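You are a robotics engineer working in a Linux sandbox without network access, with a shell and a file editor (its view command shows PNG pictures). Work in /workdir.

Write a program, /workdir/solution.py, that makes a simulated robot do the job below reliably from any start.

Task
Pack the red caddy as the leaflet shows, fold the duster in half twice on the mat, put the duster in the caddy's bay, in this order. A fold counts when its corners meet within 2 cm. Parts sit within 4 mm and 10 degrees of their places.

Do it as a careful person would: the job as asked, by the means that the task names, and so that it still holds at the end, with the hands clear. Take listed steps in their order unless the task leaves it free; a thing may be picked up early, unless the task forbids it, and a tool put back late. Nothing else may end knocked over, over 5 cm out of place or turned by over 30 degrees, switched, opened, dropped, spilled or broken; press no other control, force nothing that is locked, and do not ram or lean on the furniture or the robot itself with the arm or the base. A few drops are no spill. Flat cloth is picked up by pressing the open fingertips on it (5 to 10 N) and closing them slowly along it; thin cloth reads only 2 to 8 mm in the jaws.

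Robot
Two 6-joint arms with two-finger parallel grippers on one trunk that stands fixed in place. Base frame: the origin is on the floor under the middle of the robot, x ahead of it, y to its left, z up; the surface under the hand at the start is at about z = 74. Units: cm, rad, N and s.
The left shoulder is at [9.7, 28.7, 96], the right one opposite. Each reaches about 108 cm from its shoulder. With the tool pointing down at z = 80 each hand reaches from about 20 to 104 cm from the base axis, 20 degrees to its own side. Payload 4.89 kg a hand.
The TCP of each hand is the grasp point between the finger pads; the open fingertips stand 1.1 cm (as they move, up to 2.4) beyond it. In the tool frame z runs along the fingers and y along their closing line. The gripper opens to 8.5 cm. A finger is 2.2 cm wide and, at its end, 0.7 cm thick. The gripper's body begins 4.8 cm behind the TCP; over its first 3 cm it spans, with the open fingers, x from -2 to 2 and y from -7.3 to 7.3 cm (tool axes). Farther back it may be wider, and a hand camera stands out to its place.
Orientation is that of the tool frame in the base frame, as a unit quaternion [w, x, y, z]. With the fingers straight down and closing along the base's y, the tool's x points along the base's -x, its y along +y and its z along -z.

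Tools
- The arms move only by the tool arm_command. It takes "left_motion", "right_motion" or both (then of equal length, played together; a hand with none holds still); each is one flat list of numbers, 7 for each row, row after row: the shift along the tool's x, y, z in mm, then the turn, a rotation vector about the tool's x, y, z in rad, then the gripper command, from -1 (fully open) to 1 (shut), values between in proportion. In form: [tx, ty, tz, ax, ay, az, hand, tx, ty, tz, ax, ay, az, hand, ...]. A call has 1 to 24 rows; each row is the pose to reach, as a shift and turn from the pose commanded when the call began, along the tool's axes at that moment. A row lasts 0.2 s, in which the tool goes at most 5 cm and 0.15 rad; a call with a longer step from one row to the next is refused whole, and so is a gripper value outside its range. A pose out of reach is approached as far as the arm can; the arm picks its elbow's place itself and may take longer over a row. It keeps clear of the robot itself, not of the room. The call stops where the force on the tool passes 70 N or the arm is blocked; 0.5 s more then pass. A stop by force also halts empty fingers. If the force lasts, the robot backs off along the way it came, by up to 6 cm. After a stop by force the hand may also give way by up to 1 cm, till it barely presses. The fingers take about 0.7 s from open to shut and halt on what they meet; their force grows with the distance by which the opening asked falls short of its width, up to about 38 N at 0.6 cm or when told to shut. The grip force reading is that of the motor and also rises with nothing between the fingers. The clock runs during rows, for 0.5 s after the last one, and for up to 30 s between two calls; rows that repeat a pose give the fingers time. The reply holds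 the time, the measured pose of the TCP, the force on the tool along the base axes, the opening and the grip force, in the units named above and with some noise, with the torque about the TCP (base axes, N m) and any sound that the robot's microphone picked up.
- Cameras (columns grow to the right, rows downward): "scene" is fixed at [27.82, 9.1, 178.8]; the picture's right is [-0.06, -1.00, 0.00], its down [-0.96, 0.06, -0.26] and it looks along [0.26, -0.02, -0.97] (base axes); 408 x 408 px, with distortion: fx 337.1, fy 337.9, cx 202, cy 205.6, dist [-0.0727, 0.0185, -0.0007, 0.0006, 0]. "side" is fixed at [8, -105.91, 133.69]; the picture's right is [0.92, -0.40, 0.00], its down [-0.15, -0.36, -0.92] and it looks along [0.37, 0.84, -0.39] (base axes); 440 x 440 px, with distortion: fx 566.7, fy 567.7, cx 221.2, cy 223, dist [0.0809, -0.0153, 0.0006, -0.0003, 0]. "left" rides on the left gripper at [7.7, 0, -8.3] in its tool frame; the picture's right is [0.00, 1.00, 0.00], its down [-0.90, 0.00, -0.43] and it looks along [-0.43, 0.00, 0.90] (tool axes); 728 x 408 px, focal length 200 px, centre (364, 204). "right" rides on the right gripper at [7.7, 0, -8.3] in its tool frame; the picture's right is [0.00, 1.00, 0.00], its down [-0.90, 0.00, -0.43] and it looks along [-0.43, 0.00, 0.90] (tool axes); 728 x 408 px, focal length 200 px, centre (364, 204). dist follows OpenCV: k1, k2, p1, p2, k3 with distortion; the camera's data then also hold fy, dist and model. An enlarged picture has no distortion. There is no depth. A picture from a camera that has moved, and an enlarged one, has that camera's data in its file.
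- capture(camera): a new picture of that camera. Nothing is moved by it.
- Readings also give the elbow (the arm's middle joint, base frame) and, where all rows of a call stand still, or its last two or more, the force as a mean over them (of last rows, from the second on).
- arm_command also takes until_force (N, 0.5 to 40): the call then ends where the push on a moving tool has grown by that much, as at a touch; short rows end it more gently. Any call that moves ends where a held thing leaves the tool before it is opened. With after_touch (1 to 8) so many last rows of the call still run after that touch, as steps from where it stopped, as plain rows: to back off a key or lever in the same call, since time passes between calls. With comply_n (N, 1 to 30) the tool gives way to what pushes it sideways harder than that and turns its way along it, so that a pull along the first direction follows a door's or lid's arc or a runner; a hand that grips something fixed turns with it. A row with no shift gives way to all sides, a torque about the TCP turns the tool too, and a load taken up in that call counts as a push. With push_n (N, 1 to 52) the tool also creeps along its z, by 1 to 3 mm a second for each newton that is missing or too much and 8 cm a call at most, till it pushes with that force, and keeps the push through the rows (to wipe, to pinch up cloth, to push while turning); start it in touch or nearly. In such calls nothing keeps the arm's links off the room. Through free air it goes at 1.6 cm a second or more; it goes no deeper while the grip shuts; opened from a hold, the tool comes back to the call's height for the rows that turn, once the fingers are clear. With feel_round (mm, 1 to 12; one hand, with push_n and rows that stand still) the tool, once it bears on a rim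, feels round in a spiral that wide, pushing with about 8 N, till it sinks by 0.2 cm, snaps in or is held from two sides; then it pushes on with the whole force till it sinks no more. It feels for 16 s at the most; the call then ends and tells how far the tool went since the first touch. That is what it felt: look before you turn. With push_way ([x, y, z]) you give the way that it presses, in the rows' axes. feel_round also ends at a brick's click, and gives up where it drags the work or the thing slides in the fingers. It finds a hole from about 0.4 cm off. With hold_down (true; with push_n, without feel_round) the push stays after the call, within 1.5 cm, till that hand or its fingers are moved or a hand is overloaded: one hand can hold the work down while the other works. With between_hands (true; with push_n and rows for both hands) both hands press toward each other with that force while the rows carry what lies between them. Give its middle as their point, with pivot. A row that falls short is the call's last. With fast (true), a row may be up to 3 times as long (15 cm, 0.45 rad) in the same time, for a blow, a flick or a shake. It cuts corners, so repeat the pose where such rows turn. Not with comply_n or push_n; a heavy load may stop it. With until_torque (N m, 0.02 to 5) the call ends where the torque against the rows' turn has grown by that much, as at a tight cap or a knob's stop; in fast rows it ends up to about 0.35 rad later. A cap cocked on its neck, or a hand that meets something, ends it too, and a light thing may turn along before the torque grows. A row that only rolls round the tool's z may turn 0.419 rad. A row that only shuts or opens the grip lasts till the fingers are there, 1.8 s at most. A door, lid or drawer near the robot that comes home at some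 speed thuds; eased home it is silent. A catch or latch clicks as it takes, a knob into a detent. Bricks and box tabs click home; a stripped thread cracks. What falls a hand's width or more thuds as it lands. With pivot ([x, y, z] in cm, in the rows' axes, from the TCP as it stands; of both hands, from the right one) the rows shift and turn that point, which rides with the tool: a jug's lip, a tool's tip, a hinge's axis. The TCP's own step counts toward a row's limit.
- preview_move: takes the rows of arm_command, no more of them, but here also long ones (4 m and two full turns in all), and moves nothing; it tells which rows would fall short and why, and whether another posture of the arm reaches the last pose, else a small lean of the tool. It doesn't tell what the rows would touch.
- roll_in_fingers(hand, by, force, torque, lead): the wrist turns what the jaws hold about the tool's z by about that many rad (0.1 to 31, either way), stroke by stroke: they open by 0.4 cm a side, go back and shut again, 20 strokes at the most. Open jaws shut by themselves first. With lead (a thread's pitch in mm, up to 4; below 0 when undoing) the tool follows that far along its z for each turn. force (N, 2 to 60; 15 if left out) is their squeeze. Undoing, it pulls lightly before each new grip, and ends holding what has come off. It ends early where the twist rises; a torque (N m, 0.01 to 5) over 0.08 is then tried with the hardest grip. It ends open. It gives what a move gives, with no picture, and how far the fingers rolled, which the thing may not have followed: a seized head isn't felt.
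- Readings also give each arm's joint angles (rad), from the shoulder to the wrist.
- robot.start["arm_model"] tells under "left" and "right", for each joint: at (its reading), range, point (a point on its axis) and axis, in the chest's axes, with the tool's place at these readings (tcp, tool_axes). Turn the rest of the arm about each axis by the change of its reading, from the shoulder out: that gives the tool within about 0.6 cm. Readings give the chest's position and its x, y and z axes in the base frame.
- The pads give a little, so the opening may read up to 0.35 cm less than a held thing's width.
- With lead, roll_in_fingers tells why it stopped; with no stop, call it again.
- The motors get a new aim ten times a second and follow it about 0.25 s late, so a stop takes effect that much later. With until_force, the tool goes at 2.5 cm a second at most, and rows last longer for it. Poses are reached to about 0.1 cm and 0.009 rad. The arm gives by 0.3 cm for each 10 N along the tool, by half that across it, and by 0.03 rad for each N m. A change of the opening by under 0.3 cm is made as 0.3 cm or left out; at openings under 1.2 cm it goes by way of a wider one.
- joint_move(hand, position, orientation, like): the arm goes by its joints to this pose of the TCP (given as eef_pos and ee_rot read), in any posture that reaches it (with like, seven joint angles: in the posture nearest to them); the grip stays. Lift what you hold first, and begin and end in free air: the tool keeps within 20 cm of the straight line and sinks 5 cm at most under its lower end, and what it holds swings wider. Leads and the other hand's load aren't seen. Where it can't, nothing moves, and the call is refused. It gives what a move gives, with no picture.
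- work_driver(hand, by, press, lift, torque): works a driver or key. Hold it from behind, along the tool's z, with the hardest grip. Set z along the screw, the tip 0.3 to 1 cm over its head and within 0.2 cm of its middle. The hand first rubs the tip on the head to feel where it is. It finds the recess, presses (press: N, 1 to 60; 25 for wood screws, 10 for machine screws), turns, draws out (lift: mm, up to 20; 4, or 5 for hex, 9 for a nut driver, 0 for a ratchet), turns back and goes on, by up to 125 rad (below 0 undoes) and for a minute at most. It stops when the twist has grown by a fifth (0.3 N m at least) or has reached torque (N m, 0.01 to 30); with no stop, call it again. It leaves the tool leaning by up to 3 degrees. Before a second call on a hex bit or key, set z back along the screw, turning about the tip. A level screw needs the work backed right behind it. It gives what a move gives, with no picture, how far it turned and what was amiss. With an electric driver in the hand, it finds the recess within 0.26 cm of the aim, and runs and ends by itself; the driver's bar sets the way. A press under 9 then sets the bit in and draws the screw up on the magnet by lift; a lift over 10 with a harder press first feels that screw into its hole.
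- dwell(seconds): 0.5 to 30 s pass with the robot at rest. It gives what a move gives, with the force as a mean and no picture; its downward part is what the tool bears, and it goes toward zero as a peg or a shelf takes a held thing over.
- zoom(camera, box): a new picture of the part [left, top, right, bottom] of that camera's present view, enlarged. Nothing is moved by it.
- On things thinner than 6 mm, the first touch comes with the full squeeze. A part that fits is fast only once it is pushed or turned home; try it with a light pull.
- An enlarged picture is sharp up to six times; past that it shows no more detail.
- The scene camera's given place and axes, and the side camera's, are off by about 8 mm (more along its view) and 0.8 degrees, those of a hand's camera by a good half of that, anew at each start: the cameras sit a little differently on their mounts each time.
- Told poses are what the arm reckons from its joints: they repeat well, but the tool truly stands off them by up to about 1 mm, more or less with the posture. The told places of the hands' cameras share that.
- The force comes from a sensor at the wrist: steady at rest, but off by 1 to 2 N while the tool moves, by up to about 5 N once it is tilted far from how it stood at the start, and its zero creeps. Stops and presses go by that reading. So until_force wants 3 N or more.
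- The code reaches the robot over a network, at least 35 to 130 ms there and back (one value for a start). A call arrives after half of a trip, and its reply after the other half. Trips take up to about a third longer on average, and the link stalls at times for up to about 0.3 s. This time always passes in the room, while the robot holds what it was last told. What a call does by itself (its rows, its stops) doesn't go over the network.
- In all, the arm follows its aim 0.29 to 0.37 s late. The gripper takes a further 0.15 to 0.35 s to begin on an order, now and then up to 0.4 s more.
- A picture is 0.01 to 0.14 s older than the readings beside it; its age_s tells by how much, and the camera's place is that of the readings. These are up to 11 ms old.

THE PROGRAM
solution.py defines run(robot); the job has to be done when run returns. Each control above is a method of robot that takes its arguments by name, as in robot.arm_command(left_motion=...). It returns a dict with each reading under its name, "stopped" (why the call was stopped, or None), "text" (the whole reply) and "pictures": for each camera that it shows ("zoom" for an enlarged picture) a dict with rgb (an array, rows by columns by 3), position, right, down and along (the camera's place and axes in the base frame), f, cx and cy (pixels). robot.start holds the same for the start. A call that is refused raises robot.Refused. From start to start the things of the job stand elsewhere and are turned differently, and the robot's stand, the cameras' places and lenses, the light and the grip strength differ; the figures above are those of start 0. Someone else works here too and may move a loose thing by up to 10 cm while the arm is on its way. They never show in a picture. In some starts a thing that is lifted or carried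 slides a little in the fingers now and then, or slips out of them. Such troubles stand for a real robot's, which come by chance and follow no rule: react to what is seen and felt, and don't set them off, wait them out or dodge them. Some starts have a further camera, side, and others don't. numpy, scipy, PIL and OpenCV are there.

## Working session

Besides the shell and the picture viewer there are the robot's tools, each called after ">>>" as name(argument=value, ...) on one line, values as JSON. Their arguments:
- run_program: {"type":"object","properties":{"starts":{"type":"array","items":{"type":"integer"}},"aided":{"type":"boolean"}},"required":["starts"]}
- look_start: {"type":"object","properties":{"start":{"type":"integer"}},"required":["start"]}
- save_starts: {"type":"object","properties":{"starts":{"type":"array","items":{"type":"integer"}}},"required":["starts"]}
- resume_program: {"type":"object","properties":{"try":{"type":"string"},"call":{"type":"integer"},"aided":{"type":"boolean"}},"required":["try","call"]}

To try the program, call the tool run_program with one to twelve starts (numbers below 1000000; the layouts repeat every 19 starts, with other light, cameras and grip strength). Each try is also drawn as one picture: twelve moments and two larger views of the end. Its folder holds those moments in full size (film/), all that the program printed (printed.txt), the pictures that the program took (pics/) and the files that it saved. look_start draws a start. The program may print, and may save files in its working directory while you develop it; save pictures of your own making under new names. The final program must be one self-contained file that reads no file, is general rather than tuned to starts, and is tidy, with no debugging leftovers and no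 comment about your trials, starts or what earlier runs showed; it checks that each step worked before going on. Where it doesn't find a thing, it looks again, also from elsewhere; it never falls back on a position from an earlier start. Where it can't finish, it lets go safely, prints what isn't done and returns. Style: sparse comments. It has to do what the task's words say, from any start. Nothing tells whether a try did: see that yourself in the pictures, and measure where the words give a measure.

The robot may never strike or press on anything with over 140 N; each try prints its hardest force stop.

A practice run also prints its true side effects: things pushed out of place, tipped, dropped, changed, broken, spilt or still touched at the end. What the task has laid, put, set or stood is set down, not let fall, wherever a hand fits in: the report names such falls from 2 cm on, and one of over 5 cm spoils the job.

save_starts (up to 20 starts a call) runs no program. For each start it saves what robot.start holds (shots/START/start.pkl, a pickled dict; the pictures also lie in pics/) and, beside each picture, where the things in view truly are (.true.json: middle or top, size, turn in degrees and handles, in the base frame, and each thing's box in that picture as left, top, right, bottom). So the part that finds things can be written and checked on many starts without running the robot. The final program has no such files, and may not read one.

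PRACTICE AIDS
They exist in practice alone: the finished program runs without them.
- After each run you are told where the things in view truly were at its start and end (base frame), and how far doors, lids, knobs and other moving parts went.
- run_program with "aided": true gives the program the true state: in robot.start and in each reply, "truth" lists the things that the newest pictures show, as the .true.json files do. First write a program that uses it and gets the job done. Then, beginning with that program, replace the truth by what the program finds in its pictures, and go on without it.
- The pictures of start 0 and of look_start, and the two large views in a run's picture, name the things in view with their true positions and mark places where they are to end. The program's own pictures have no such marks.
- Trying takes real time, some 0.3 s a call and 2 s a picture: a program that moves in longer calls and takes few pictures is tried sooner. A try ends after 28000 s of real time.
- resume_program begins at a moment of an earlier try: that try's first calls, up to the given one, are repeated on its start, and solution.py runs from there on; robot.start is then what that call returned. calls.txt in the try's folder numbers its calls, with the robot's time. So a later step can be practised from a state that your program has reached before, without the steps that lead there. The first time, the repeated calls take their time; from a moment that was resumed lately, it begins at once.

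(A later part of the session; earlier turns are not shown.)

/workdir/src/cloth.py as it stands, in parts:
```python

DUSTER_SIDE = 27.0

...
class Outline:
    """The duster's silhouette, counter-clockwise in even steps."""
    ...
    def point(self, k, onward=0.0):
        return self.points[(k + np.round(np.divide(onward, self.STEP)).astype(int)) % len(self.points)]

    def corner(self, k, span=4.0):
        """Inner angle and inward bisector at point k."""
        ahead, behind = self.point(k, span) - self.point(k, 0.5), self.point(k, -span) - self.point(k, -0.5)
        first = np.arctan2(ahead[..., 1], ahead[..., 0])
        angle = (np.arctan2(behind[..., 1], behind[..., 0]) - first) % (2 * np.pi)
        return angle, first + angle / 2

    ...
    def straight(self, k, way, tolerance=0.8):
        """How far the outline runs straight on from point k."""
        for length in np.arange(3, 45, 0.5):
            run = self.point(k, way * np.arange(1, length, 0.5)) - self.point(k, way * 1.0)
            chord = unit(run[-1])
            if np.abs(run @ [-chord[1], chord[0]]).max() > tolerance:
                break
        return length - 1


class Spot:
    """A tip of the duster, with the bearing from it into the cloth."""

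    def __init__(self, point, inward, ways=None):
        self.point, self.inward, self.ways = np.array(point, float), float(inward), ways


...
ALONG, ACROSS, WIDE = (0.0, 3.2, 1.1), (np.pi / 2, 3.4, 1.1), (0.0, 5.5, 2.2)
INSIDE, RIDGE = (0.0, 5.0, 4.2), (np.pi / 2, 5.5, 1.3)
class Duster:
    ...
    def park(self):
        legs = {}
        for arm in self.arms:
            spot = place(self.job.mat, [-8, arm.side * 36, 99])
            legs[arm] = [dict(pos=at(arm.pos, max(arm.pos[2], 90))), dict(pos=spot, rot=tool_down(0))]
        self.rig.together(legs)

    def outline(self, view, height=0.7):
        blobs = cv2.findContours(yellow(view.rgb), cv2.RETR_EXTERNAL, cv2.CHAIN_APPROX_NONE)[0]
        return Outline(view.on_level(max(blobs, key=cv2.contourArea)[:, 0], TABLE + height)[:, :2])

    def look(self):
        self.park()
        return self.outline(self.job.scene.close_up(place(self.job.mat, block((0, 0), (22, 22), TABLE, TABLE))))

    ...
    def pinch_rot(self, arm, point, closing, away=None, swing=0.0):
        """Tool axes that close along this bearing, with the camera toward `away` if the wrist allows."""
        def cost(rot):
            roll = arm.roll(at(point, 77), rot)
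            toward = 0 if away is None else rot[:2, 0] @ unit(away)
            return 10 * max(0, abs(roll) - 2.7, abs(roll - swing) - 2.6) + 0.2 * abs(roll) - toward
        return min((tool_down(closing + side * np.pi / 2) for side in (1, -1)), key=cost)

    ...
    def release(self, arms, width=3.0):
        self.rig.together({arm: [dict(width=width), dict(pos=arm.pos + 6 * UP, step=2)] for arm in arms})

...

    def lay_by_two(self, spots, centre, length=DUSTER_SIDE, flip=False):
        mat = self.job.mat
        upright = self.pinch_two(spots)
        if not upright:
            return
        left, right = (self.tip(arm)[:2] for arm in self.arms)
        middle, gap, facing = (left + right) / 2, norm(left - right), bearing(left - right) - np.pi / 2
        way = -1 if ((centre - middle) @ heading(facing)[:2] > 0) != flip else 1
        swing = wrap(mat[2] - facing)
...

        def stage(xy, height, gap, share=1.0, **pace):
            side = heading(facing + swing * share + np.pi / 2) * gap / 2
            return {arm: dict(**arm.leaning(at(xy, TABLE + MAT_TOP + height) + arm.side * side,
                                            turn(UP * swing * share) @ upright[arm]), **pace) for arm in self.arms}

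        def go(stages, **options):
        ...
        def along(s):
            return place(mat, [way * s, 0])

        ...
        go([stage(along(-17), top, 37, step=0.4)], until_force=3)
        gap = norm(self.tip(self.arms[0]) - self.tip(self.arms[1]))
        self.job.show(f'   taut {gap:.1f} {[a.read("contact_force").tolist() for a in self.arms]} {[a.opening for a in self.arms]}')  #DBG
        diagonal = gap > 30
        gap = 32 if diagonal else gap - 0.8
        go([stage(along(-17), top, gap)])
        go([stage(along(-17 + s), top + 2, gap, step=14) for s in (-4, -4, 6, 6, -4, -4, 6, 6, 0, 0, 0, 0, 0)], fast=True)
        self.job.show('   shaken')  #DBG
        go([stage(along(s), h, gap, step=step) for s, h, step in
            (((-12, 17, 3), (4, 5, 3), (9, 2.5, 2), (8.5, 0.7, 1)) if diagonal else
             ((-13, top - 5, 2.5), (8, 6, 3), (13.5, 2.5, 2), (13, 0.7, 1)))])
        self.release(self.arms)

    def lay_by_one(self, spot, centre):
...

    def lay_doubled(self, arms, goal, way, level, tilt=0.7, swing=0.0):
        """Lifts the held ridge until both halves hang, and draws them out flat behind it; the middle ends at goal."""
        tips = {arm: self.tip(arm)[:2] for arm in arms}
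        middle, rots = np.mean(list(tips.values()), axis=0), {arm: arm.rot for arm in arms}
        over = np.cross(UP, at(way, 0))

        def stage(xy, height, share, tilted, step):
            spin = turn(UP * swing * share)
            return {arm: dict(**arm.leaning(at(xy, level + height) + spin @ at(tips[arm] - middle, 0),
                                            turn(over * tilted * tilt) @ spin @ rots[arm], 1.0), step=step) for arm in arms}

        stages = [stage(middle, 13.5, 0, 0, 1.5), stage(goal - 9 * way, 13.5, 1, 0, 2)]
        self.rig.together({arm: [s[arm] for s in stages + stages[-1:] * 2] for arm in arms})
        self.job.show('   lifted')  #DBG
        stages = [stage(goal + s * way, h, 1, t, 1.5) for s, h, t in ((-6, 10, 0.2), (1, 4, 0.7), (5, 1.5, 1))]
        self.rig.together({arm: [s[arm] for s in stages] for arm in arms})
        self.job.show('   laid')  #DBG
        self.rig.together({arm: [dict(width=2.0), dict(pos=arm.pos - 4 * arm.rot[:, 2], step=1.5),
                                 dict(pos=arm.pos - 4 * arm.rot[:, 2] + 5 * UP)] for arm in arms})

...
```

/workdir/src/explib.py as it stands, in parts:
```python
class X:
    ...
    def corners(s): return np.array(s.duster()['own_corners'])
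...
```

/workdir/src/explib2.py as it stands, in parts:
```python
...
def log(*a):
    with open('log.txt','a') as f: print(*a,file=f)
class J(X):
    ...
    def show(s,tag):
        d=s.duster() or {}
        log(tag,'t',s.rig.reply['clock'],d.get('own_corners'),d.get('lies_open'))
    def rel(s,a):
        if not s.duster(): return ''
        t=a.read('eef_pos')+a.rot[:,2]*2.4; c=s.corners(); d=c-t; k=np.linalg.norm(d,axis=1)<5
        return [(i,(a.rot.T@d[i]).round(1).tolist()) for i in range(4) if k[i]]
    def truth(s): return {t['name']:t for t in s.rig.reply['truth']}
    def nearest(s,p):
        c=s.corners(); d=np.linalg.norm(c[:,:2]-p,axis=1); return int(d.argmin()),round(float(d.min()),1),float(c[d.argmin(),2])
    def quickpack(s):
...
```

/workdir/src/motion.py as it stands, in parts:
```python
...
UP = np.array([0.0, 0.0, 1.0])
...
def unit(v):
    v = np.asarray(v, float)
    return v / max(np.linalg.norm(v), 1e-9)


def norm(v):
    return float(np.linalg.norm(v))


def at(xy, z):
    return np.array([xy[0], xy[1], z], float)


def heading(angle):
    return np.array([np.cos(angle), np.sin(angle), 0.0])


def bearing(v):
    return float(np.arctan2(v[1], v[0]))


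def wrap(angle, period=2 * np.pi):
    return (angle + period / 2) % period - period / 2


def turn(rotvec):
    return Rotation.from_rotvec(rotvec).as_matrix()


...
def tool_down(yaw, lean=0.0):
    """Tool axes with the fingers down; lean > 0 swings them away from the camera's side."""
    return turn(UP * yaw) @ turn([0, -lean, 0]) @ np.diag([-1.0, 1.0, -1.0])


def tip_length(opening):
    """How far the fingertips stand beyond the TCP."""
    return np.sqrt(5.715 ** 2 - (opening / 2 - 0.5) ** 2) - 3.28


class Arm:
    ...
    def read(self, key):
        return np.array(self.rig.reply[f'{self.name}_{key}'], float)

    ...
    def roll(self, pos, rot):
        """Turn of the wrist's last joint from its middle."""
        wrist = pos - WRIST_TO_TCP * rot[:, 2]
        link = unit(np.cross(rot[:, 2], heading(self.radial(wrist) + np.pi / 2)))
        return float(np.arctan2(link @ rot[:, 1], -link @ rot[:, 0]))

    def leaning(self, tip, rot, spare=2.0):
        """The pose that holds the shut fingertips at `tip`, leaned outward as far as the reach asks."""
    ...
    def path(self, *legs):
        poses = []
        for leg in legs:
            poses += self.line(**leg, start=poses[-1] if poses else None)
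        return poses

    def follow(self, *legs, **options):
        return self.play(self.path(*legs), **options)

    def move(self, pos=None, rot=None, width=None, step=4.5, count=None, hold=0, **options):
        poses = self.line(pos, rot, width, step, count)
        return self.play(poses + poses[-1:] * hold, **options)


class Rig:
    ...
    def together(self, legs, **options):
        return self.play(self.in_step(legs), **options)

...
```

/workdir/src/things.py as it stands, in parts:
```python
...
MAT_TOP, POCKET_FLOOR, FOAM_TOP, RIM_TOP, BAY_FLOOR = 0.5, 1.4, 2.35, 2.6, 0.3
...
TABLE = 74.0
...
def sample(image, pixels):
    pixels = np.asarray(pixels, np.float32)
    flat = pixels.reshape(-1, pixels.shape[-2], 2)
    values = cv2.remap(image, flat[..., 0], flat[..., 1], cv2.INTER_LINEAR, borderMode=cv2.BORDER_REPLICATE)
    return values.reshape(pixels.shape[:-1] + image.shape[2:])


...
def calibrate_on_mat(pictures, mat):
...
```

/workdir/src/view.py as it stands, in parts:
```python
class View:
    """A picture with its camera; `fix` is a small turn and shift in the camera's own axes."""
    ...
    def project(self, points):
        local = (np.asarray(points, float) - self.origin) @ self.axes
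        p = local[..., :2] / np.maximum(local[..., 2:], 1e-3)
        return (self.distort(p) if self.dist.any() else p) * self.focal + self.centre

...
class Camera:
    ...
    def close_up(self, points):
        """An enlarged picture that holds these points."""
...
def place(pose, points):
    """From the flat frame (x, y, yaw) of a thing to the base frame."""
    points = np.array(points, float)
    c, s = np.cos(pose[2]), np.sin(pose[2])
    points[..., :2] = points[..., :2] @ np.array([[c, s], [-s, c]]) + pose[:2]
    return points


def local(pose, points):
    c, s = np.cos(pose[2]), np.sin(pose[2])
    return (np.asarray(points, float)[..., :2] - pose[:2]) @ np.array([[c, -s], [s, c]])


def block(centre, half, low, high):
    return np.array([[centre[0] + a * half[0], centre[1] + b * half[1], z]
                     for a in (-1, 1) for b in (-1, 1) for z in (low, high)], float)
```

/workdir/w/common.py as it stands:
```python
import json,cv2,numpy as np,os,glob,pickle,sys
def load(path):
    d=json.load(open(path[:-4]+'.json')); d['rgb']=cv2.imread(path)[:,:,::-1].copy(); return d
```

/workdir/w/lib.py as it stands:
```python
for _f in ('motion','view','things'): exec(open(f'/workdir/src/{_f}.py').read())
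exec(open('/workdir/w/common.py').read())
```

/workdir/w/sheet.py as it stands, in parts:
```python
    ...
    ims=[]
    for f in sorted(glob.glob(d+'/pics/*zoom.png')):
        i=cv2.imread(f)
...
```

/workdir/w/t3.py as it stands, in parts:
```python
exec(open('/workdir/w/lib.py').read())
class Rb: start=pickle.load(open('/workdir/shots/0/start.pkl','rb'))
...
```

View /workdir/w/a.png

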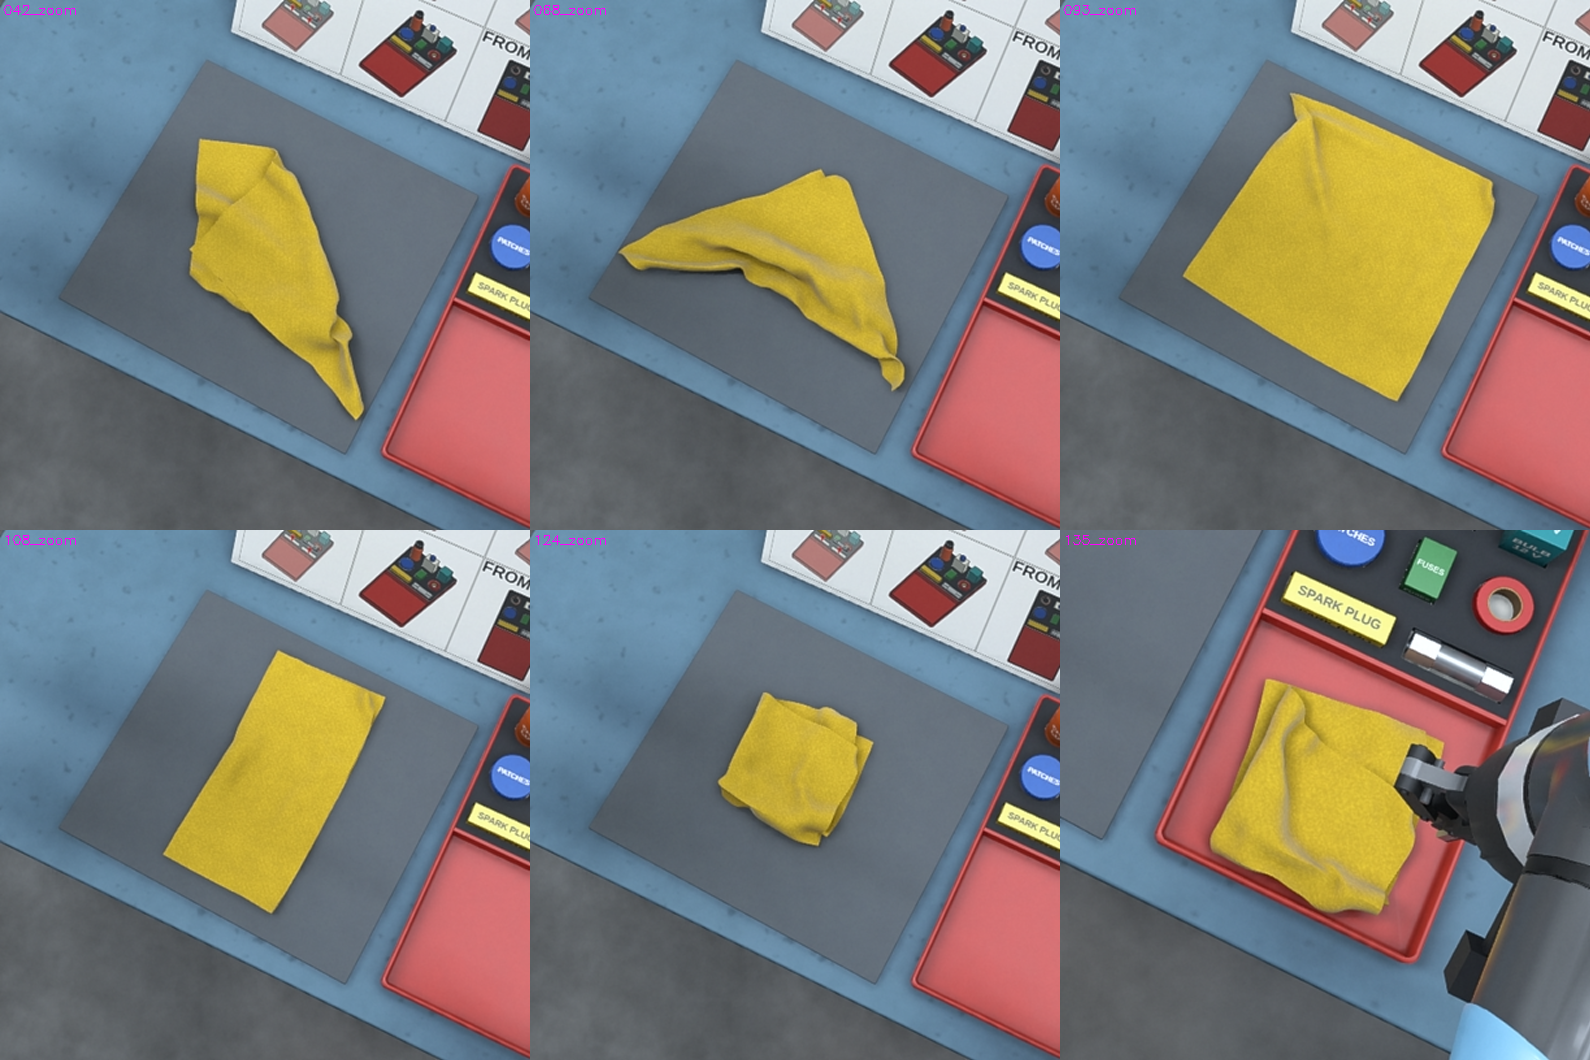

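```bash
cd /workdir; for s in 0 2 3 7 10 11 12; do echo == $s; sed -n '/^fold1/,$p' runs/015_start$s/log.txt | grep -E "pinch|lifted" | cut -c1-130; done; python - <<'E'
import json,numpy as np
for s in range(19):
    import glob
    j=json.load(open(glob.glob(f'/workdir/shots/{s}/pics/*scene.json')[0])); t=json.load(open(glob.glob(f'/workdir/shots/{s}/pics/*scene.true.json')[0]))['things']
    m=[x for x in t if x['name']=='mat'][0]; b=[x for x in t if x['name']=="caddy's bay"]
    print(s,np.round(j['position']),m['top'][:2],m['yaw'],b and b[0]['top'][:2])
E
```

```text
== 0
   pinch right way 0.0 6.5 0 zt 0.25 F 4 w 0.22 [] t 325.8
   lifted t 329.5 [[52.4, 8.2, 75.1], [60.0, 1.5, 77.9], [65.9, -0.4, 77.1], [65.2, 4.7, 75.1]] 0.18
   pinch right way 0.0 6.5 2.5 zt 0.46 F 6 w 0.22 [(0, [0.3, -1.4, 2.5])] t 348.1
   lifted t 354.9 [[52.4, -10.7, 75.7], [53.4, -28.2, 74.9], [61.2, -29.1, 78.8], [57.4, -12.5, 74.9]] 0.21
== 2
   pinch left way 1.6 5.5 2.0 zt 0.21 F 9 w 0.33 [] t 232.8
   pinch right way 1.6 5.5 2.0 zt 0.13 F 5 w 0.35 [] t 241.3
   lifted t 245.2 [[61.6, -7.6, 76.9], [60.4, -3.6, 74.7], [57.5, -6.4, 77.8], [60.6, -5.1, 78.0]] 0.1
   pinch right way 0.0 6.5 2.5 zt 0.38 F 6 w 0.64 [] t 263.8
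   lifted t 270.4 [[50.1, -37.6, 76.8], [49.5, -31.4, 75.8], [49.6, -37.2, 77.6], [51.0, -36.4, 79.8]] 0.09
== 3
   pinch left way 1.6 5.5 2.0 zt 0.21 F 5 w 0.32 [] t 243.8
   pinch right way 1.6 5.5 2.0 zt 0.21 F 7 w 0.88 [] t 253.0
   lifted t 256.9 [[78.4, -2.4, 74.6], [72.2, 1.8, 74.6], [79.6, -7.3, 77.6], [80.4, -5.4, 77.3]] 0.15
   pinch right way 0.0 6.5 2.5 zt 0.43 F 5 w 0.28 [] t 278.3
   lifted t 285.4 [[71.7, -23.2, 74.4], [67.4, -22.7, 75.9], [72.7, -42.7, 78.0], [72.1, -40.1, 79.2]] 0.16
== 7
   pinch right way 0.0 6.5 0 zt 0.24 F 7 w 0.21 [] t 318.7
   lifted t 322.4 [[56.7, 3.6, 74.8], [71.9, 1.9, 75.4], [72.4, -3.7, 77.2], [67.8, -2.9, 77.3]] 0.2
   pinch right way 0.0 6.5 2.5 zt 0.50 F 8 w 0.31 [(0, [-0.5, -1.2, 2.4])] t 340.8
   lifted t 347.6 [[57.5, -16.1, 74.1], [63.2, -17.5, 76.0], [63.6, -36.9, 82.0], [59.9, -29.3, 75.1]] 0.22
== 10
   pinch left way 1.6 5.5 2.0 zt 0.41 F 2 w 0.29 [] t 320.9
   pinch right way 1.6 5.5 2.0 zt 0.12 F 6 w 0.29 [] t 329.5
   lifted t 333.4 [[70.2, -3.5, 76.0], [72.0, -5.1, 78.6], [74.4, 2.1, 74.7], [67.3, 4.1, 74.6]] 0.16
   pinch right way 0.0 6.5 2.5 zt 0.25 F 6 w 0.79 [] t 352.2
   lifted t 359.0 [[63.7, -32.2, 75.2], [69.5, -33.5, 78.3], [72.7, -17.6, 75.5], [59.1, -14.7, 74.6]] 0.26
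== 11
   pinch right way 0.0 6.5 0 zt 0.30 F 6 w 0.29 [] t 264.8
   lifted t 268.6 [[54.4, 7.4, 74.6], [64.7, 1.4, 78.4], [70.9, 0.5, 77.5], [69.2, 8.2, 76.3]] 0.18
   pinch right way 0.0 6.5 2.5 zt 0.40 F 5 w 0.29 [(0, [-2.6, 0.6, 2.5])] t 287.1
   lifted t 293.6 [[53.0, -2.1, 74.6], [57.9, -23.8, 75.3], [63.0, -30.7, 86.4], [63.7, -9.9, 74.6]] 0.28
== 12
   pinch right way 0.0 6.5 0 zt 0.25 F 7 w 0.24 [] t 276.8
   lifted t 280.5 [[72.1, 1.7, 74.9], [56.9, 3.3, 74.6], [66.8, -3.4, 77.9], [74.3, 0.2, 78.5]] 0.18
   pinch right way 0.0 6.5 2.5 zt 0.33 F 6 w 0.28 [] t 299.8
   lifted t 305.3 [[72.4, -11.8, 74.6], [54.8, -9.3, 74.6], [63.7, -34.0, 80.3], [62.5, -33.8, 84.2]] 0.36
0 [ 28.   9. 179.] [55.5, 7.5] -90.0 [47.7, -23.9]
1 [ 70. -19. 215.] [54.1, -7.8] -90.0 [46.4, -39.9]
2 [ 26.  10. 178.] [50.5, -2.5] -90.0 [41.3, -32.4]
3 [ 34.  -6. 213.] [70.5, -2.5] -90.0 [61.4, -34.9]
4 [ 55. -55. 211.] [72.8, -15.6] -45.0 [89.1, -43.8]
5 [ 25.  -2. 212.] [60.5, 2.5] -90.0 [51.6, -28.7]
6 [ 42. -14. 179.] [70.5, -7.5] -90.0 [61.7, -38.9]
7 [ 38.   3. 180.] [60.5, 2.5] -90.0 [52.9, -28.5]
8 [ 30.   9. 176.] [60.5, -2.5] -90.0 [51.2, -34.3]
9 [ 77. -50. 174.] [79.9, -8.5] -45.0 [96.0, -37.9]
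10 [ 74. -18. 214.] [65.5, 2.5] -90.0 [57.1, -28.9]
11 [ 38.   5. 181.] [59.3, 7.3] -90.0 [50.9, -23.4]
12 [ 25.  11. 177.] [60.5, 2.5] -90.0 [52.9, -28.5]
13 [ 48.  11. 177.] [75.5, -7.5] -90.0 [67.9, -38.5]
14 [ 40.  -9. 179.] [64.3, 6.9] -92.0 [57.9, -23.5]
15 [ 38.   8. 176.] [73.9, -3.1] -91.0 [67.9, -33.5]
16 [ 37.  -8. 181.] [60.5, 2.5] -90.0 [52.7, -28.8]
17 [ 41. -13. 179.] [70.5, -2.5] -90.0 [61.9, -35.5]
18 [ 32. -24. 210.] [70.5, 2.5] -90.0 [62.3, -28.6]
```

```bash
cd /workdir; python - <<'E'
import re,glob,numpy as np
for d in sorted(glob.glob('runs/01[45]_start*')):
    out=[]
    try: L=open(d+'/log.txt').read().splitlines()
    except: continue
    for l in L:
        m=re.search(r'(\[\[[-\d., \[\]]*\]\]) ([\d.]+)$',l)
        if m and l.startswith('round') and float(m.group(2))>0.85:
            c=np.array(eval(m.group(1))); out.append((np.linalg.norm(c-np.roll(c,-1,0),axis=1).round(1).tolist(),(c[:,2]-74.6).round(1).tolist(),m.group(2),l.split()[3]))
    print(d[5:],out)
E
cat runs/015_start14/calls.txt | sed -n 1,12p | cut -c1-200
```

```text
014_start0 [([23.6, 26.0, 24.8, 25.0], [1.7, 1.5, 0.0, 0.3], '0.9', '692')]
014_start1 [([26.6, 27.3, 25.4, 25.9], [1.0, 0.8, 0.0, 0.0], '0.95', '741')]
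014_start10 [([24.1, 23.1, 27.1, 22.6], [0.0, 0.0, 1.2, 0.1], '0.88', '675')]
014_start2 [([26.2, 26.4, 27.4, 25.4], [0.6, 0.0, 0.0, 0.0], '0.95', '729')]
014_start3 []
014_start6 []
014_start7 [([24.6, 26.3, 24.5, 27.6], [0.2, 0.0, 0.0, 0.0], '0.92', '713')]
014_start8 [([24.9, 26.0, 25.9, 24.4], [2.3, 1.0, 0.3, 1.1], '0.93', '715')]
015_start0 [([26.9, 24.9, 24.9, 23.1], [0.3, 0.9, 0.0, 0.0], '0.93', '713')]
015_start10 [([25.6, 26.2, 26.0, 27.0], [0.9, 1.7, 0.7, 0.6], '0.94', '734')]
015_start11 [([27.1, 26.3, 22.6, 24.2], [0.6, 1.5, 0.9, 0.0], '0.96', '743')]
015_start12 [([25.9, 26.9, 25.2, 24.4], [0.4, 1.4, 0.3, 0.0], '0.9', '695')]
015_start14 [([26.0, 26.2, 27.6, 24.9], [0.0, 0.0, 0.6, 0.0], '0.95', '727')]
015_start2 [([26.4, 27.0, 24.4, 25.1], [1.4, 0.2, 0.1, 0.0], '0.93', '719')]
015_start3 [([25.8, 25.8, 26.5, 26.3], [1.2, 1.4, 0.0, 0.0], '0.97', '753')]
015_start6 [([27.6, 26.3, 26.1, 23.1], [0.7, 0.0, 0.0, 0.0], '0.95', '735')]
015_start7 [([25.2, 27.2, 26.5, 22.8], [0.1, 0.0, 0.0, 0.0], '0.87', '671'), ([26.3, 26.2, 27.0, 26.6], [0.0, 0.0, 1.0, 0.0], '0.99', '760')]
015_start8 [([26.3, 25.9, 27.1, 26.5], [1.7, 0.0, 1.1, 0.1], '0.94', '734')]
1 7.3 s arm_command
2 11.3 s arm_command
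3 17.0 s arm_command
4 20.8 s arm_command
5 27.1 s arm_command
6 29.4 s arm_command
7 36.2 s arm_command
8 37.3 s arm_command
9 43.8 s arm_command
10 47.7 s arm_command
11 54.4 s arm_command
12 57.5 s arm_command
```

```bash
cd /workdir; cat > w/flat.py <<'E'
exec(open('/workdir/w/lib.py').read())
import re,glob,sys
ims=[]
for d in sorted(glob.glob('runs/01[45]_start*')):
    try: L=open(d+'/log.txt').read().splitlines()
    except: continue
    fs=sorted(glob.glob(d+'/pics/*zoom.png'))
    R=[l for l in L if l.startswith('round')]
    fs=[f for f in fs if cv2.imread(f).shape[:2]==(408,408)][1:]
    for l,f in zip(R,fs):
        m=re.search(r'(\[\[[-\d., \[\]]*\]\]) ([\d.]+)$',l)
        if m and float(m.group(2))>0.89:
            c=np.array(eval(m.group(1))); v=View(load(f)); cen=c.mean(0)
            g=np.stack(np.meshgrid(np.linspace(17,-17,380),np.linspace(17,-17,380)),-1)[...,::-1]+cen[:2]
            P=np.concatenate([g,np.full(g.shape[:2]+(1,),74.7)],-1)
            im=sample(v.rgb,v.project(P))[...,::-1].copy()
            for i,q in enumerate(c):
                p=(17-(q[1::-1]-cen[1::-1]))*380/34; cv2.putText(im,f'{i}:{q[2]-74.6:.1f}',tuple(np.clip(p.astype(int)+[-20,0],12,330)),0,0.45,(255,0,0),1)
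            cv2.putText(im,d[5:],(130,12),0,0.45,(255,0,255),1); ims.append(im)
while len(ims)%4: ims.append(ims[0]*0)
cv2.imwrite('w/a.png',np.vstack([np.hstack(ims[i:i+4]) for i in range(0,len(ims),4)]))
E
python w/flat.py
```

```text
(no output)
```

View /workdir/w/a.png

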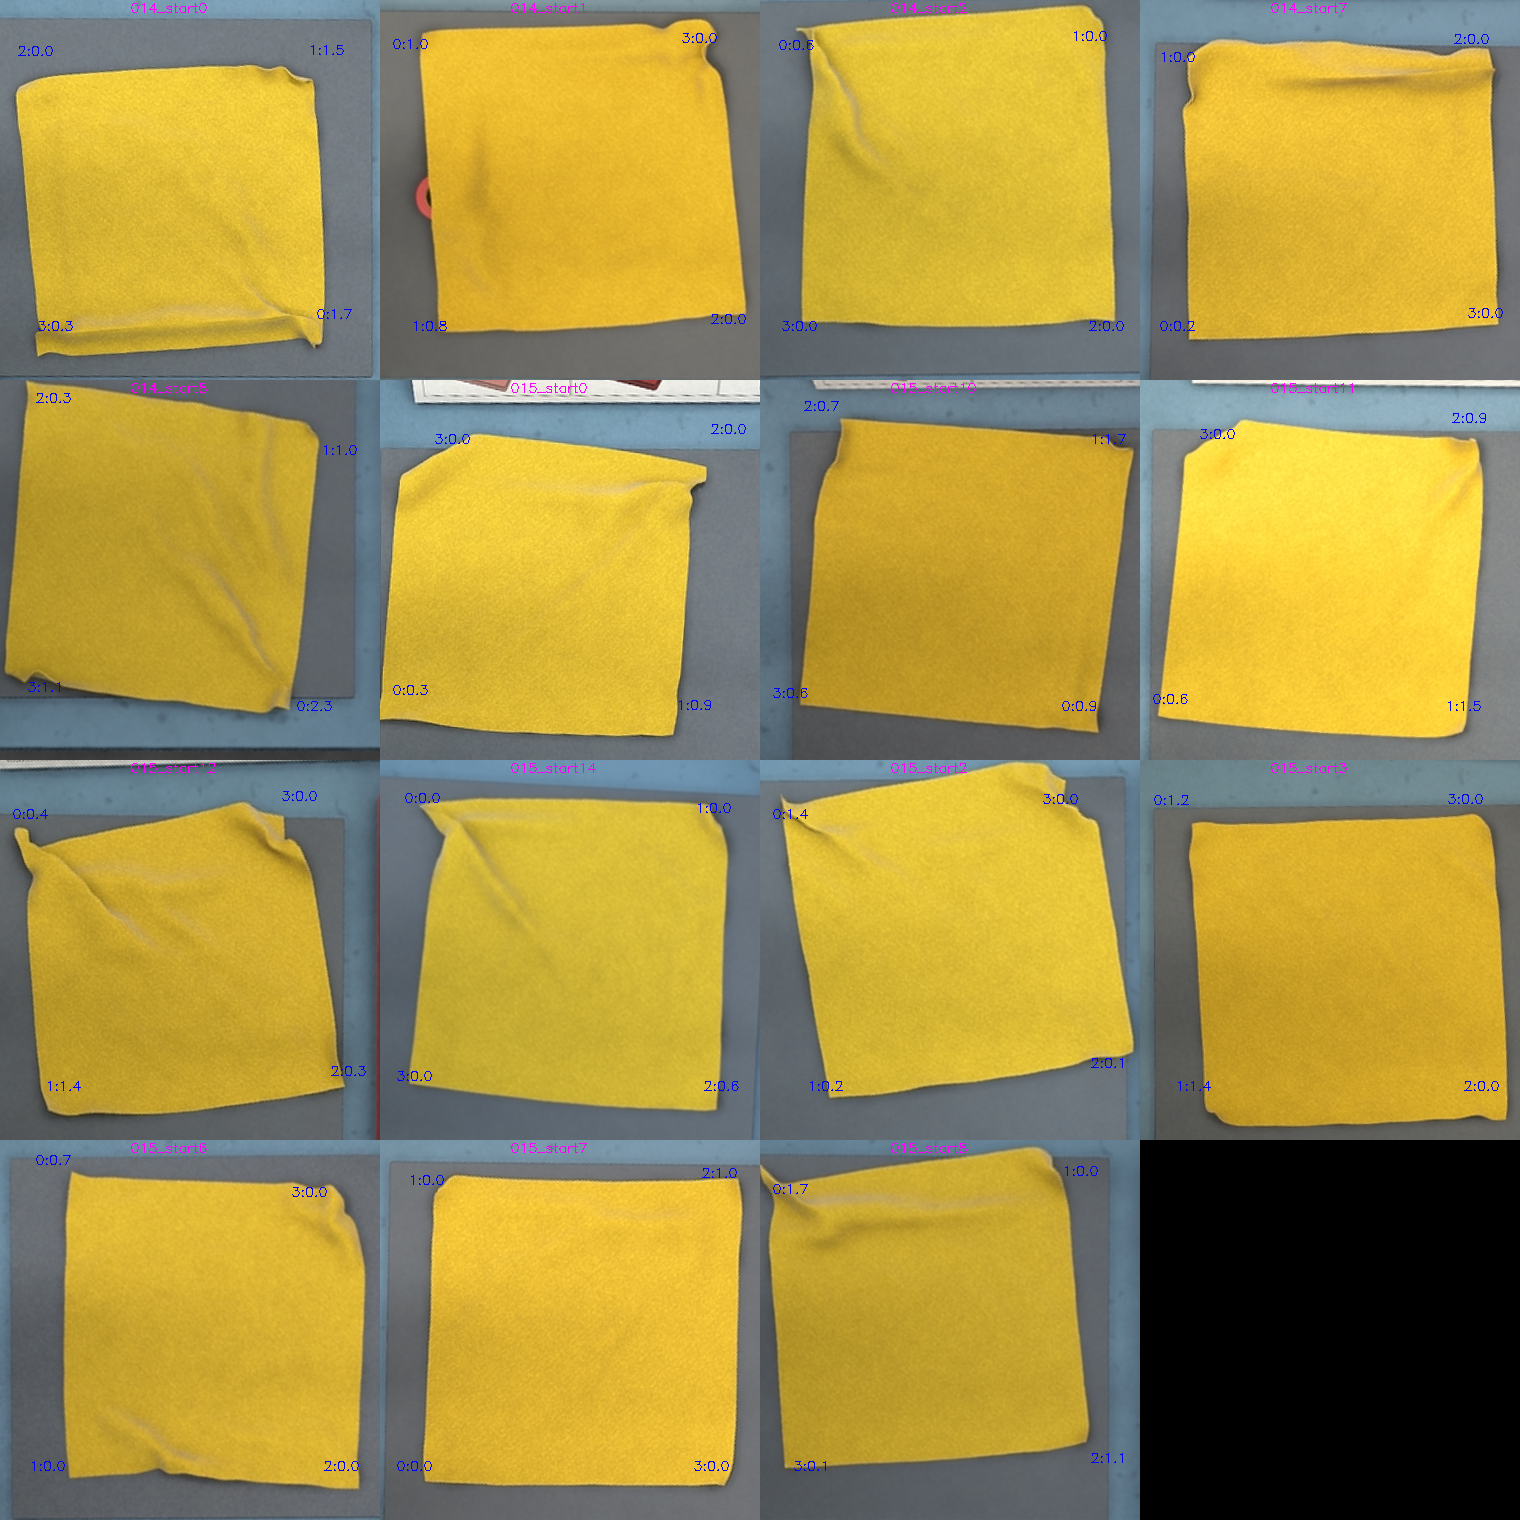

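```bash
cd /workdir; python - <<'E'
import re
s=open('src/cloth.py').read()
s=s.replace("DUSTER_SIDE = 27.0","DUSTER_SIDE = 27.6")
s=s.replace('''class Spot:
''','''    def sides(self, yaw):
        """Corners of the quadrangle that fits the straight parts: far left, near left, near right, far right."""
        centre, _, angle = cv2.minAreaRect(self.points.astype(np.float32))
        pose = np.array([*centre, yaw + wrap(np.radians(angle) - yaw, np.pi / 2)])
        flat = local(pose, self.points)
        half, lines = np.abs(flat).max(0), []
        for axis, sign in ((0, 1), (1, 1), (0, -1), (1, -1)):
            on = flat[(sign * flat[:, axis] > 0.3 * half[axis]) & (np.abs(flat[:, 1 - axis]) < 0.7 * half[1 - axis])]
            slope, offset = theilslopes(on[:, axis], on[:, 1 - axis], method='joint')[:2]
            lines.append([*np.roll([1, -slope], axis), offset])
        pairs = np.stack([lines, np.roll(lines, -1, 0)], 1)
        return place(pose, np.linalg.solve(pairs[..., :2], pairs[..., 2:])[..., 0])

    def leaves(self, origin, way):
        """Where a ray from inside leaves the silhouette."""
        offset = self.points - origin
        near = np.abs(offset @ [-way[1], way[0]]) < 0.8
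        return origin + way * np.median((offset[near] @ way)[offset[near] @ way > 0])


class Spot:
''').replace("        return length - 1\n\n\n    def sides","        return length - 1\n\n    def sides")
s=s.replace("def lay_by_two(self, spots, centre, length=DUSTER_SIDE, flip=False):","def lay_by_two(self, spots, centre, length=DUSTER_SIDE, flip=False, back=0.0):")
s=s.replace('''        def stage(xy, height, gap, share=1.0, **pace):
            side = heading(facing + swing * share + np.pi / 2) * gap / 2
            return {arm: dict(**arm.leaning(at(xy, TABLE + MAT_TOP + height) + arm.side * side,
                                            turn(UP * swing * share) @ upright[arm]), **pace) for arm in self.arms}
''','''        def stage(xy, height, gap, share=1.0, tilt=0.0, **pace):
            side = heading(facing + swing * share + np.pi / 2) * gap / 2
            return {arm: dict(**arm.leaning(at(xy, TABLE + MAT_TOP + height) + arm.side * side,
                                            turn(unit(side) * way * tilt) @ turn(UP * swing * share) @ upright[arm]), **pace) for arm in self.arms}
''')
s=s.replace('''        go([stage(along(s), h, gap, step=step) for s, h, step in
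            (((-12, 17, 3), (4, 5, 3), (9, 2.5, 2), (8.5, 0.7, 1)) if diagonal else
             ((-13, top - 5, 2.5), (8, 6, 3), (13.5, 2.5, 2), (13, 0.7, 1)))])
        self.release(self.arms)
''','''        go([stage(along(s), h, gap, step=step, tilt=t) for s, h, step, t in
            (((-12, 17, 3, 0), (4, 5, 3, 0), (9, 2.5, 2, 0), (8.5, 0.7, 1, 0)) if diagonal else
             ((-14, top - 4, 2.5, 0), (7, 7, 3, -back / 2), (12.5, 2.5, 2, -back), (12 - 2 * back, 0.7 + back, 1, -back)))])
        self.job.show(f'   down way {way} {[(a.name, self.tip(a).round(1).tolist(), self.job.rel(a)) for a in self.arms]}')  #DBG
        self.release(self.arms)
        self.job.show('   let go')  #DBG
        self.way = way
''')
s=s[:s.index("    def lay_doubled")]
s+='''    def aim(self, arm, edge, inward, across, inset, lean=0.0, swing=0.0, width=5.6):
        """Pose of the open fingers at a point of the duster's edge, closing along that edge or across it."""
        out = -heading(inward)
        rot = self.pinch_rot(arm, edge, inward + (0 if across else np.pi / 2), out[:2], swing)
        rot = turn(np.cross(UP, out) * lean) @ rot
        reach = inset if across else inset + 1.1 * np.cos(lean)
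        tip = at(edge, TABLE + MAT_TOP + 1.1 * abs(rot[2, 0])) - out * reach
        return dict(pos=tip - rot[:, 2] * tip_length(width), rot=rot, width=width)

    def touch(self, aims, high=8.0):
        self.rig.together({arm: [{**aim, 'pos': aim['pos'] + high * UP}, dict(pos=aim['pos'] + 1.6 * UP, step=3)]
                           for arm, aim in aims.items()})
        for arm, aim in aims.items():
            arm.move(aim['pos'] - 0.7 * UP, step=0.3, until_force=3)
            log(f'   touch {arm.name} zt {arm.pos[2] - aim["pos"][2]:.2f}')  #DBG

    def gather(self, shifts, press=0.3, count=4):
        legs = {}
        for arm, shift in shifts.items():
            pressed = arm.pos - press * UP
            shut = pressed - arm.rot[:, 2] * (tip_length(0) - tip_length(arm.width)) + shift
            legs[arm] = [dict(pos=pressed), dict(pos=shut, width=0, count=count)]
        self.rig.together(legs)
        log('   gather', [(a.name, a.opening, a.read('contact_force')[2]) for a in shifts], self.rig.reply['clock'])  #DBG

    def lay_doubled(self, arms, goal, way, level, swing=0.0, drop=11.5, run=5.0, tilt=0.7, shake=0.0):
        """Lifts the held ridge until both halves hang, and draws them out flat behind it; the middle ends at goal."""
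        tips = {arm: self.tip(arm)[:2] for arm in arms}
        middle, rots = np.mean(list(tips.values()), axis=0), {arm: arm.rot for arm in arms}
        over = np.cross(UP, at(way, 0))

        def stage(xy, height, share=1.0, tilted=0.0, step=1.5):
            spin = turn(UP * swing * share)
            return {arm: dict(**arm.leaning(at(xy, level + height) + spin @ at(tips[arm] - middle, 0),
                                            turn(over * tilted * tilt) @ spin @ rots[arm], 1.0), step=step) for arm in arms}

        def go(stages, **options):
            self.rig.together({arm: [s[arm] for s in stages] for arm in arms}, **options)

        end = goal + (drop / 2 - 1) * way
        start = end - (drop + run) * way
        go([stage(middle, drop + 5, 0)] + [stage(middle + (start - middle) * t, drop + 5, t, step=2.5) for t in (0.5, 1, 1, 1)])
        self.job.show('   lifted')  #DBG
        if shake:
            go([stage(start + s * shake * way, drop + 5 + h, step=14) for s, h in
                ((-1, 3), (1, 0), (-1, 3), (1, 0), (-1, 3), (1, 0), (0, 6), (0, 6), (0, 0), (0, 0), (0, 6), (0, 6), (0, 0), (0, 0), (0, 0), (0, 0))], fast=True)
            self.job.show('   shaken')  #DBG
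        go([stage(start, drop + 1.5), stage((start + end) / 2, drop / 2 + 1.2, tilted=0.4), stage(end, 1.6, tilted=1)])
        self.job.show(f'   laid {[a.opening for a in arms]}')  #DBG
        self.rig.together({arm: [dict(width=2.4), dict(pos=arm.pos - 4 * arm.rot[:, 2], step=1.5),
                                 dict(pos=arm.pos - 4 * arm.rot[:, 2] + 5 * UP)] for arm in arms})
'''
open('src/cloth.py','w').write(s)
s=open('src/explib2.py').read()
if 'theilslopes' not in s: s=s.replace("def log","from scipy.stats import theilslopes\ndef log",1)
open('src/explib2.py','w').write(s)
E
cat > src/explib3.py <<'E'

LAY={0:(47.7,-23.9),1:(46.4,-39.9),2:(41.3,-32.4),3:(61.4,-34.9),5:(51.6,-28.7),6:(61.7,-38.9),7:(52.9,-28.5),8:(51.2,-34.3),10:(57.1,-28.9),11:(50.9,-23.4),13:(67.9,-38.5),14:(57.9,-23.5),15:(67.9,-33.5),16:(52.7,-28.8),17:(61.9,-35.5),18:(62.3,-28.6)}
def layout(x):
    b=np.array(x.truth()["caddy's bay"]['top'][:2]); return min(LAY,key=lambda k:norm(b-LAY[k]))
def flatten(x,d,areas,need=700,**kw):
    v=x.scene.close_up(place(x.mat,block((4,12),(24,34),74,76))); x.scene.fix=calibrate_on_mat([v.picture],x.mat)
    o=d.outline(View(v.picture,x.scene.fix))
    x.show('begin')
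    k=int(np.argmin(local(x.mat,o.points)[:,1]+0.0*local(x.mat,o.points)[:,0]))
    d.lay_by_one(Spot(o.point(k),bearing(o.centre-o.point(k))),o.centre)
    last=None
    for r in range(8):
        o=d.look(); x.show(f'round {r} area {o.area:.0f}'); areas.append(round(o.area))
        if o.area>need: return o
        if r==7: return None
        found={}; c=x.corners()
        for k in o.tips():
            i,dist,z=x.nearest(o.point(k)); ang,inw=o.corner(k,3.0)
            stacked=np.sort(np.linalg.norm(c[:,:2]-o.point(k),axis=1))[1]<2.5
            if dist<1.3: found[i]=(abs(np.degrees(ang)-90)/20+(z-74.6)+2*stacked,Spot(o.point(k),inw,(INSIDE,WIDE) if stacked else None),k)
        log('  exposed',{i:round(float(f[0]),1) for i,f in found.items()})
        pairs=[(found[i][0]+found[j][0]+8*((i-j)%2==0)+2*({i,j}==last),i,j) for i in found for j in found if i<j and norm(found[i][1].point-found[j][1].point)>7]
        if pairs:
            _,i,j=min(pairs); last={i,j}; log('  pair',i,j); areas.append(f'{i}{j}')
            d.lay_by_two([found[i][1],found[j][1]],o.centre,**kw)
        else:
            if found:
                k=min(found.values(),key=lambda f:f[0])[2]; way=max((1,-1),key=lambda w:o.straight(k,w)); k+=way*int(min(o.straight(k,way),12)/o.STEP)
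            else: k=min(o.tips(3.0),key=lambda k:o.corner(k)[0])
            log('  single',o.point(k)); areas.append('s')
            d.lay_by_one(Spot(o.point(k),o.corner(k,2.5)[1]),o.centre)
def spread(x):
    c=x.corners(); D=np.linalg.norm(c[:,None]-c,axis=2); return np.sort(D[np.triu_indices(4,1)]).round(1).tolist()
E
cat > src/exp9.py <<'E'

def run(robot):
    x=J(robot); d=Duster(x); areas=[]; n=layout(x); L,R=x.L,x.R
    lay,var={0:(0,'X'),1:(1,'X'),2:(2,'X'),3:(0,'Y'),5:(1,'Y'),6:(2,'Y'),7:(0,'V'),8:(1,'V'),10:(2,'V'),11:(1,'X'),14:(2,'X'),18:(0,'Y'),16:(0,'X')}[n]
    x.quickpack(); d.park()
    o=flatten(x,d,areas,flip=lay==1,back=0.6*(lay==2)); print(areas,'lay',lay,var)
    if o is None: return
    cams={a:Camera(x.rig,a.name,a) for a in (L,R)}
    q=o.sides(x.mat[2]); tail=(q[1],q[2]) if d.way>0 else (q[0],q[3]); head=(q[0],q[3]) if d.way>0 else (q[1],q[2])
    pts=[t+unit(h-t)*13.7 for t,h in zip(tail,head)]; mid=(pts[0]+pts[1])/2; u=unit(pts[0]-pts[1])
    log('quad',q.round(1).tolist(),np.round(pts,1).tolist())
    swing=wrap(x.mat[2]+np.pi/4-bearing(u))
    d.touch({a:d.aim(a,o.leaves(mid,u*a.side),bearing(-u*a.side),False,0.2,swing=swing) for a in (L,R)})
    d.gather({L:0,R:0})
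    way=heading(x.mat[2]-np.pi/4)[:2]
    d.lay_doubled([L,R],x.mat[:2],way,74.5,swing,shake=2.5)
    o=d.look(); x.show('fold1'); print('fold1',round(o.area),spread(x)[:2])
    q=o.sides(bearing(way)); log('quad',q.round(1).tolist())
    mid=q.mean(0); w=unit(q[0]+q[3]-q[1]-q[2]); side=unit(q[0]+q[1]-q[2]-q[3])
    hem,crease=o.leaves(mid,-w),o.leaves(mid,w); swing=wrap(x.mat[2]-np.pi/2-bearing(w)); way=-heading(x.mat[2])[:2]
    if var=='X':
        for tag,press in (('P1',0.3),('P2',0.7),('P3',0.3)):
            if tag=='P3':
                d.touch({L:d.aim(L,hem,bearing(w),False,1.8,0.35,swing)},4)
                L.follow(dict(pos=L.pos-0.15*UP),dict(pos=L.pos-0.15*UP+at(1.2*w,0),count=3),dict(pos=L.pos+at(1.2*w,3),step=1.5))
                cams[L].close_up(block(hem,(5,5),74.5,76))
                o=d.look(); new=o.leaves(mid,-w); log('hem moved',(new-hem)@w); hem=new
            d.touch({L:d.aim(L,hem,bearing(w),False,0.28,0.35,swing)},4 if tag=='P2' else 8)
            p0=L.pos; d.gather({L:0},press); print(tag,L.opening)
            cams[L].close_up(block(hem,(5,5),74.5,76))
            if L.opening>0.42 or tag=='P3': break
            L.follow(dict(pos=p0-0.3*UP,width=5.6,count=3),dict(pos=p0+3*UP))
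        d.touch({R:d.aim(R,crease,bearing(-w),False,0.3,0.35,swing)}); d.gather({R:0})
        d.lay_doubled([L,R],x.mat[:2],way,74.5,swing)
    elif var=='Y':
        d.touch({R:d.aim(R,crease,bearing(-w),False,0.3,0.65,swing),L:d.aim(L,hem,bearing(w),True,2.1,0.03,swing)})
        d.gather({R:0,L:at(w*2.6,0)},count=7); cams[L].close_up(block(hem,(7,7),74.5,76))
        d.lay_doubled([L,R],x.mat[:2],way,74.5,swing)
    else:
        a,b=o.leaves(mid,-side),o.leaves(mid,side)
        d.touch({R:d.aim(R,a,bearing(side),True,2.1,0.03)}); d.gather({R:at(side*2.6,0)},count=7)
        t=d.tip(R)[:2]; goal=b-0.3*side; off=R.rot[:,2]*tip_length(0)
        R.follow(*[dict(pos=at(t+(goal-t)*s,74.5+h)-off,step=1.5) for s,h in ((0.02,1.5),(0.42,10.2),(0.58,10.2),(1,2.0),(1,0.9))])
        x.show('   laid'); d.release([R],2.0); way=-side
    o=d.look(); x.show('fold2'); print('fold2',round(o.area),spread(x))
    c=x.corners().mean(0)
    R.follow(dict(pos=at(c,84),rot=tool_down(0),width=0),dict(pos=at(c,79.5))); R.move(at(c,76.6),step=0.4,until_force=4); R.move(at(c,84),step=2); x.show('pat'); print('pat',spread(x))
    q=o.sides(bearing(way)); mid=q.mean(0); w=unit(q[0]+q[3]-q[1]-q[2]); crease=o.leaves(mid,w)
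    t=x.truth()["caddy's bay"]; yaw=np.radians(t['yaw']+90); swing=wrap(yaw+np.pi-bearing(w))
    d.touch({R:d.aim(R,crease,bearing(-w),True,2.3,0.06,swing,6.0)}); d.gather({R:at(-w*2.6,0)},count=7); print('carry',R.opening)
    d.lay_doubled([R],np.array(t['top'][:2]),-heading(yaw)[:2],74.3,swing,drop=9.3,run=1.5,tilt=0.5)
    R.follow(dict(pos=at(R.pos,92)),dict(pos=place(x.mat,[-14,-55,99]),rot=tool_down(0))); x.show('bay'); print('bay',spread(x))
    x.scene.close_up(block(t['top'],(14,14),74,76))
E
cat src/motion.py src/view.py src/things.py src/explib.py src/cloth.py src/explib2.py src/explib3.py src/exp9.py > solution.py; python - <<'E'
import sys; sys.path.insert(0,'/workdir')
exec(open('/workdir/solution.py').read())
P=np.array([[0,0],[27,1],[26,28],[-1,27]],float); pts=np.vstack([P[i]+(P[(i+1)%4]-P[i])*np.linspace(0,1,200)[:-1,None] for i in range(4)])
o=Outline(pts); print(o.sides(0).round(1), o.leaves(o.centre,np.array([1,0.])))
E
```

```text
[[26. 28.]
 [-1. 27.]
 [ 0.  0.]
 [27.  1.]] [26.51963552 13.99995879]
```

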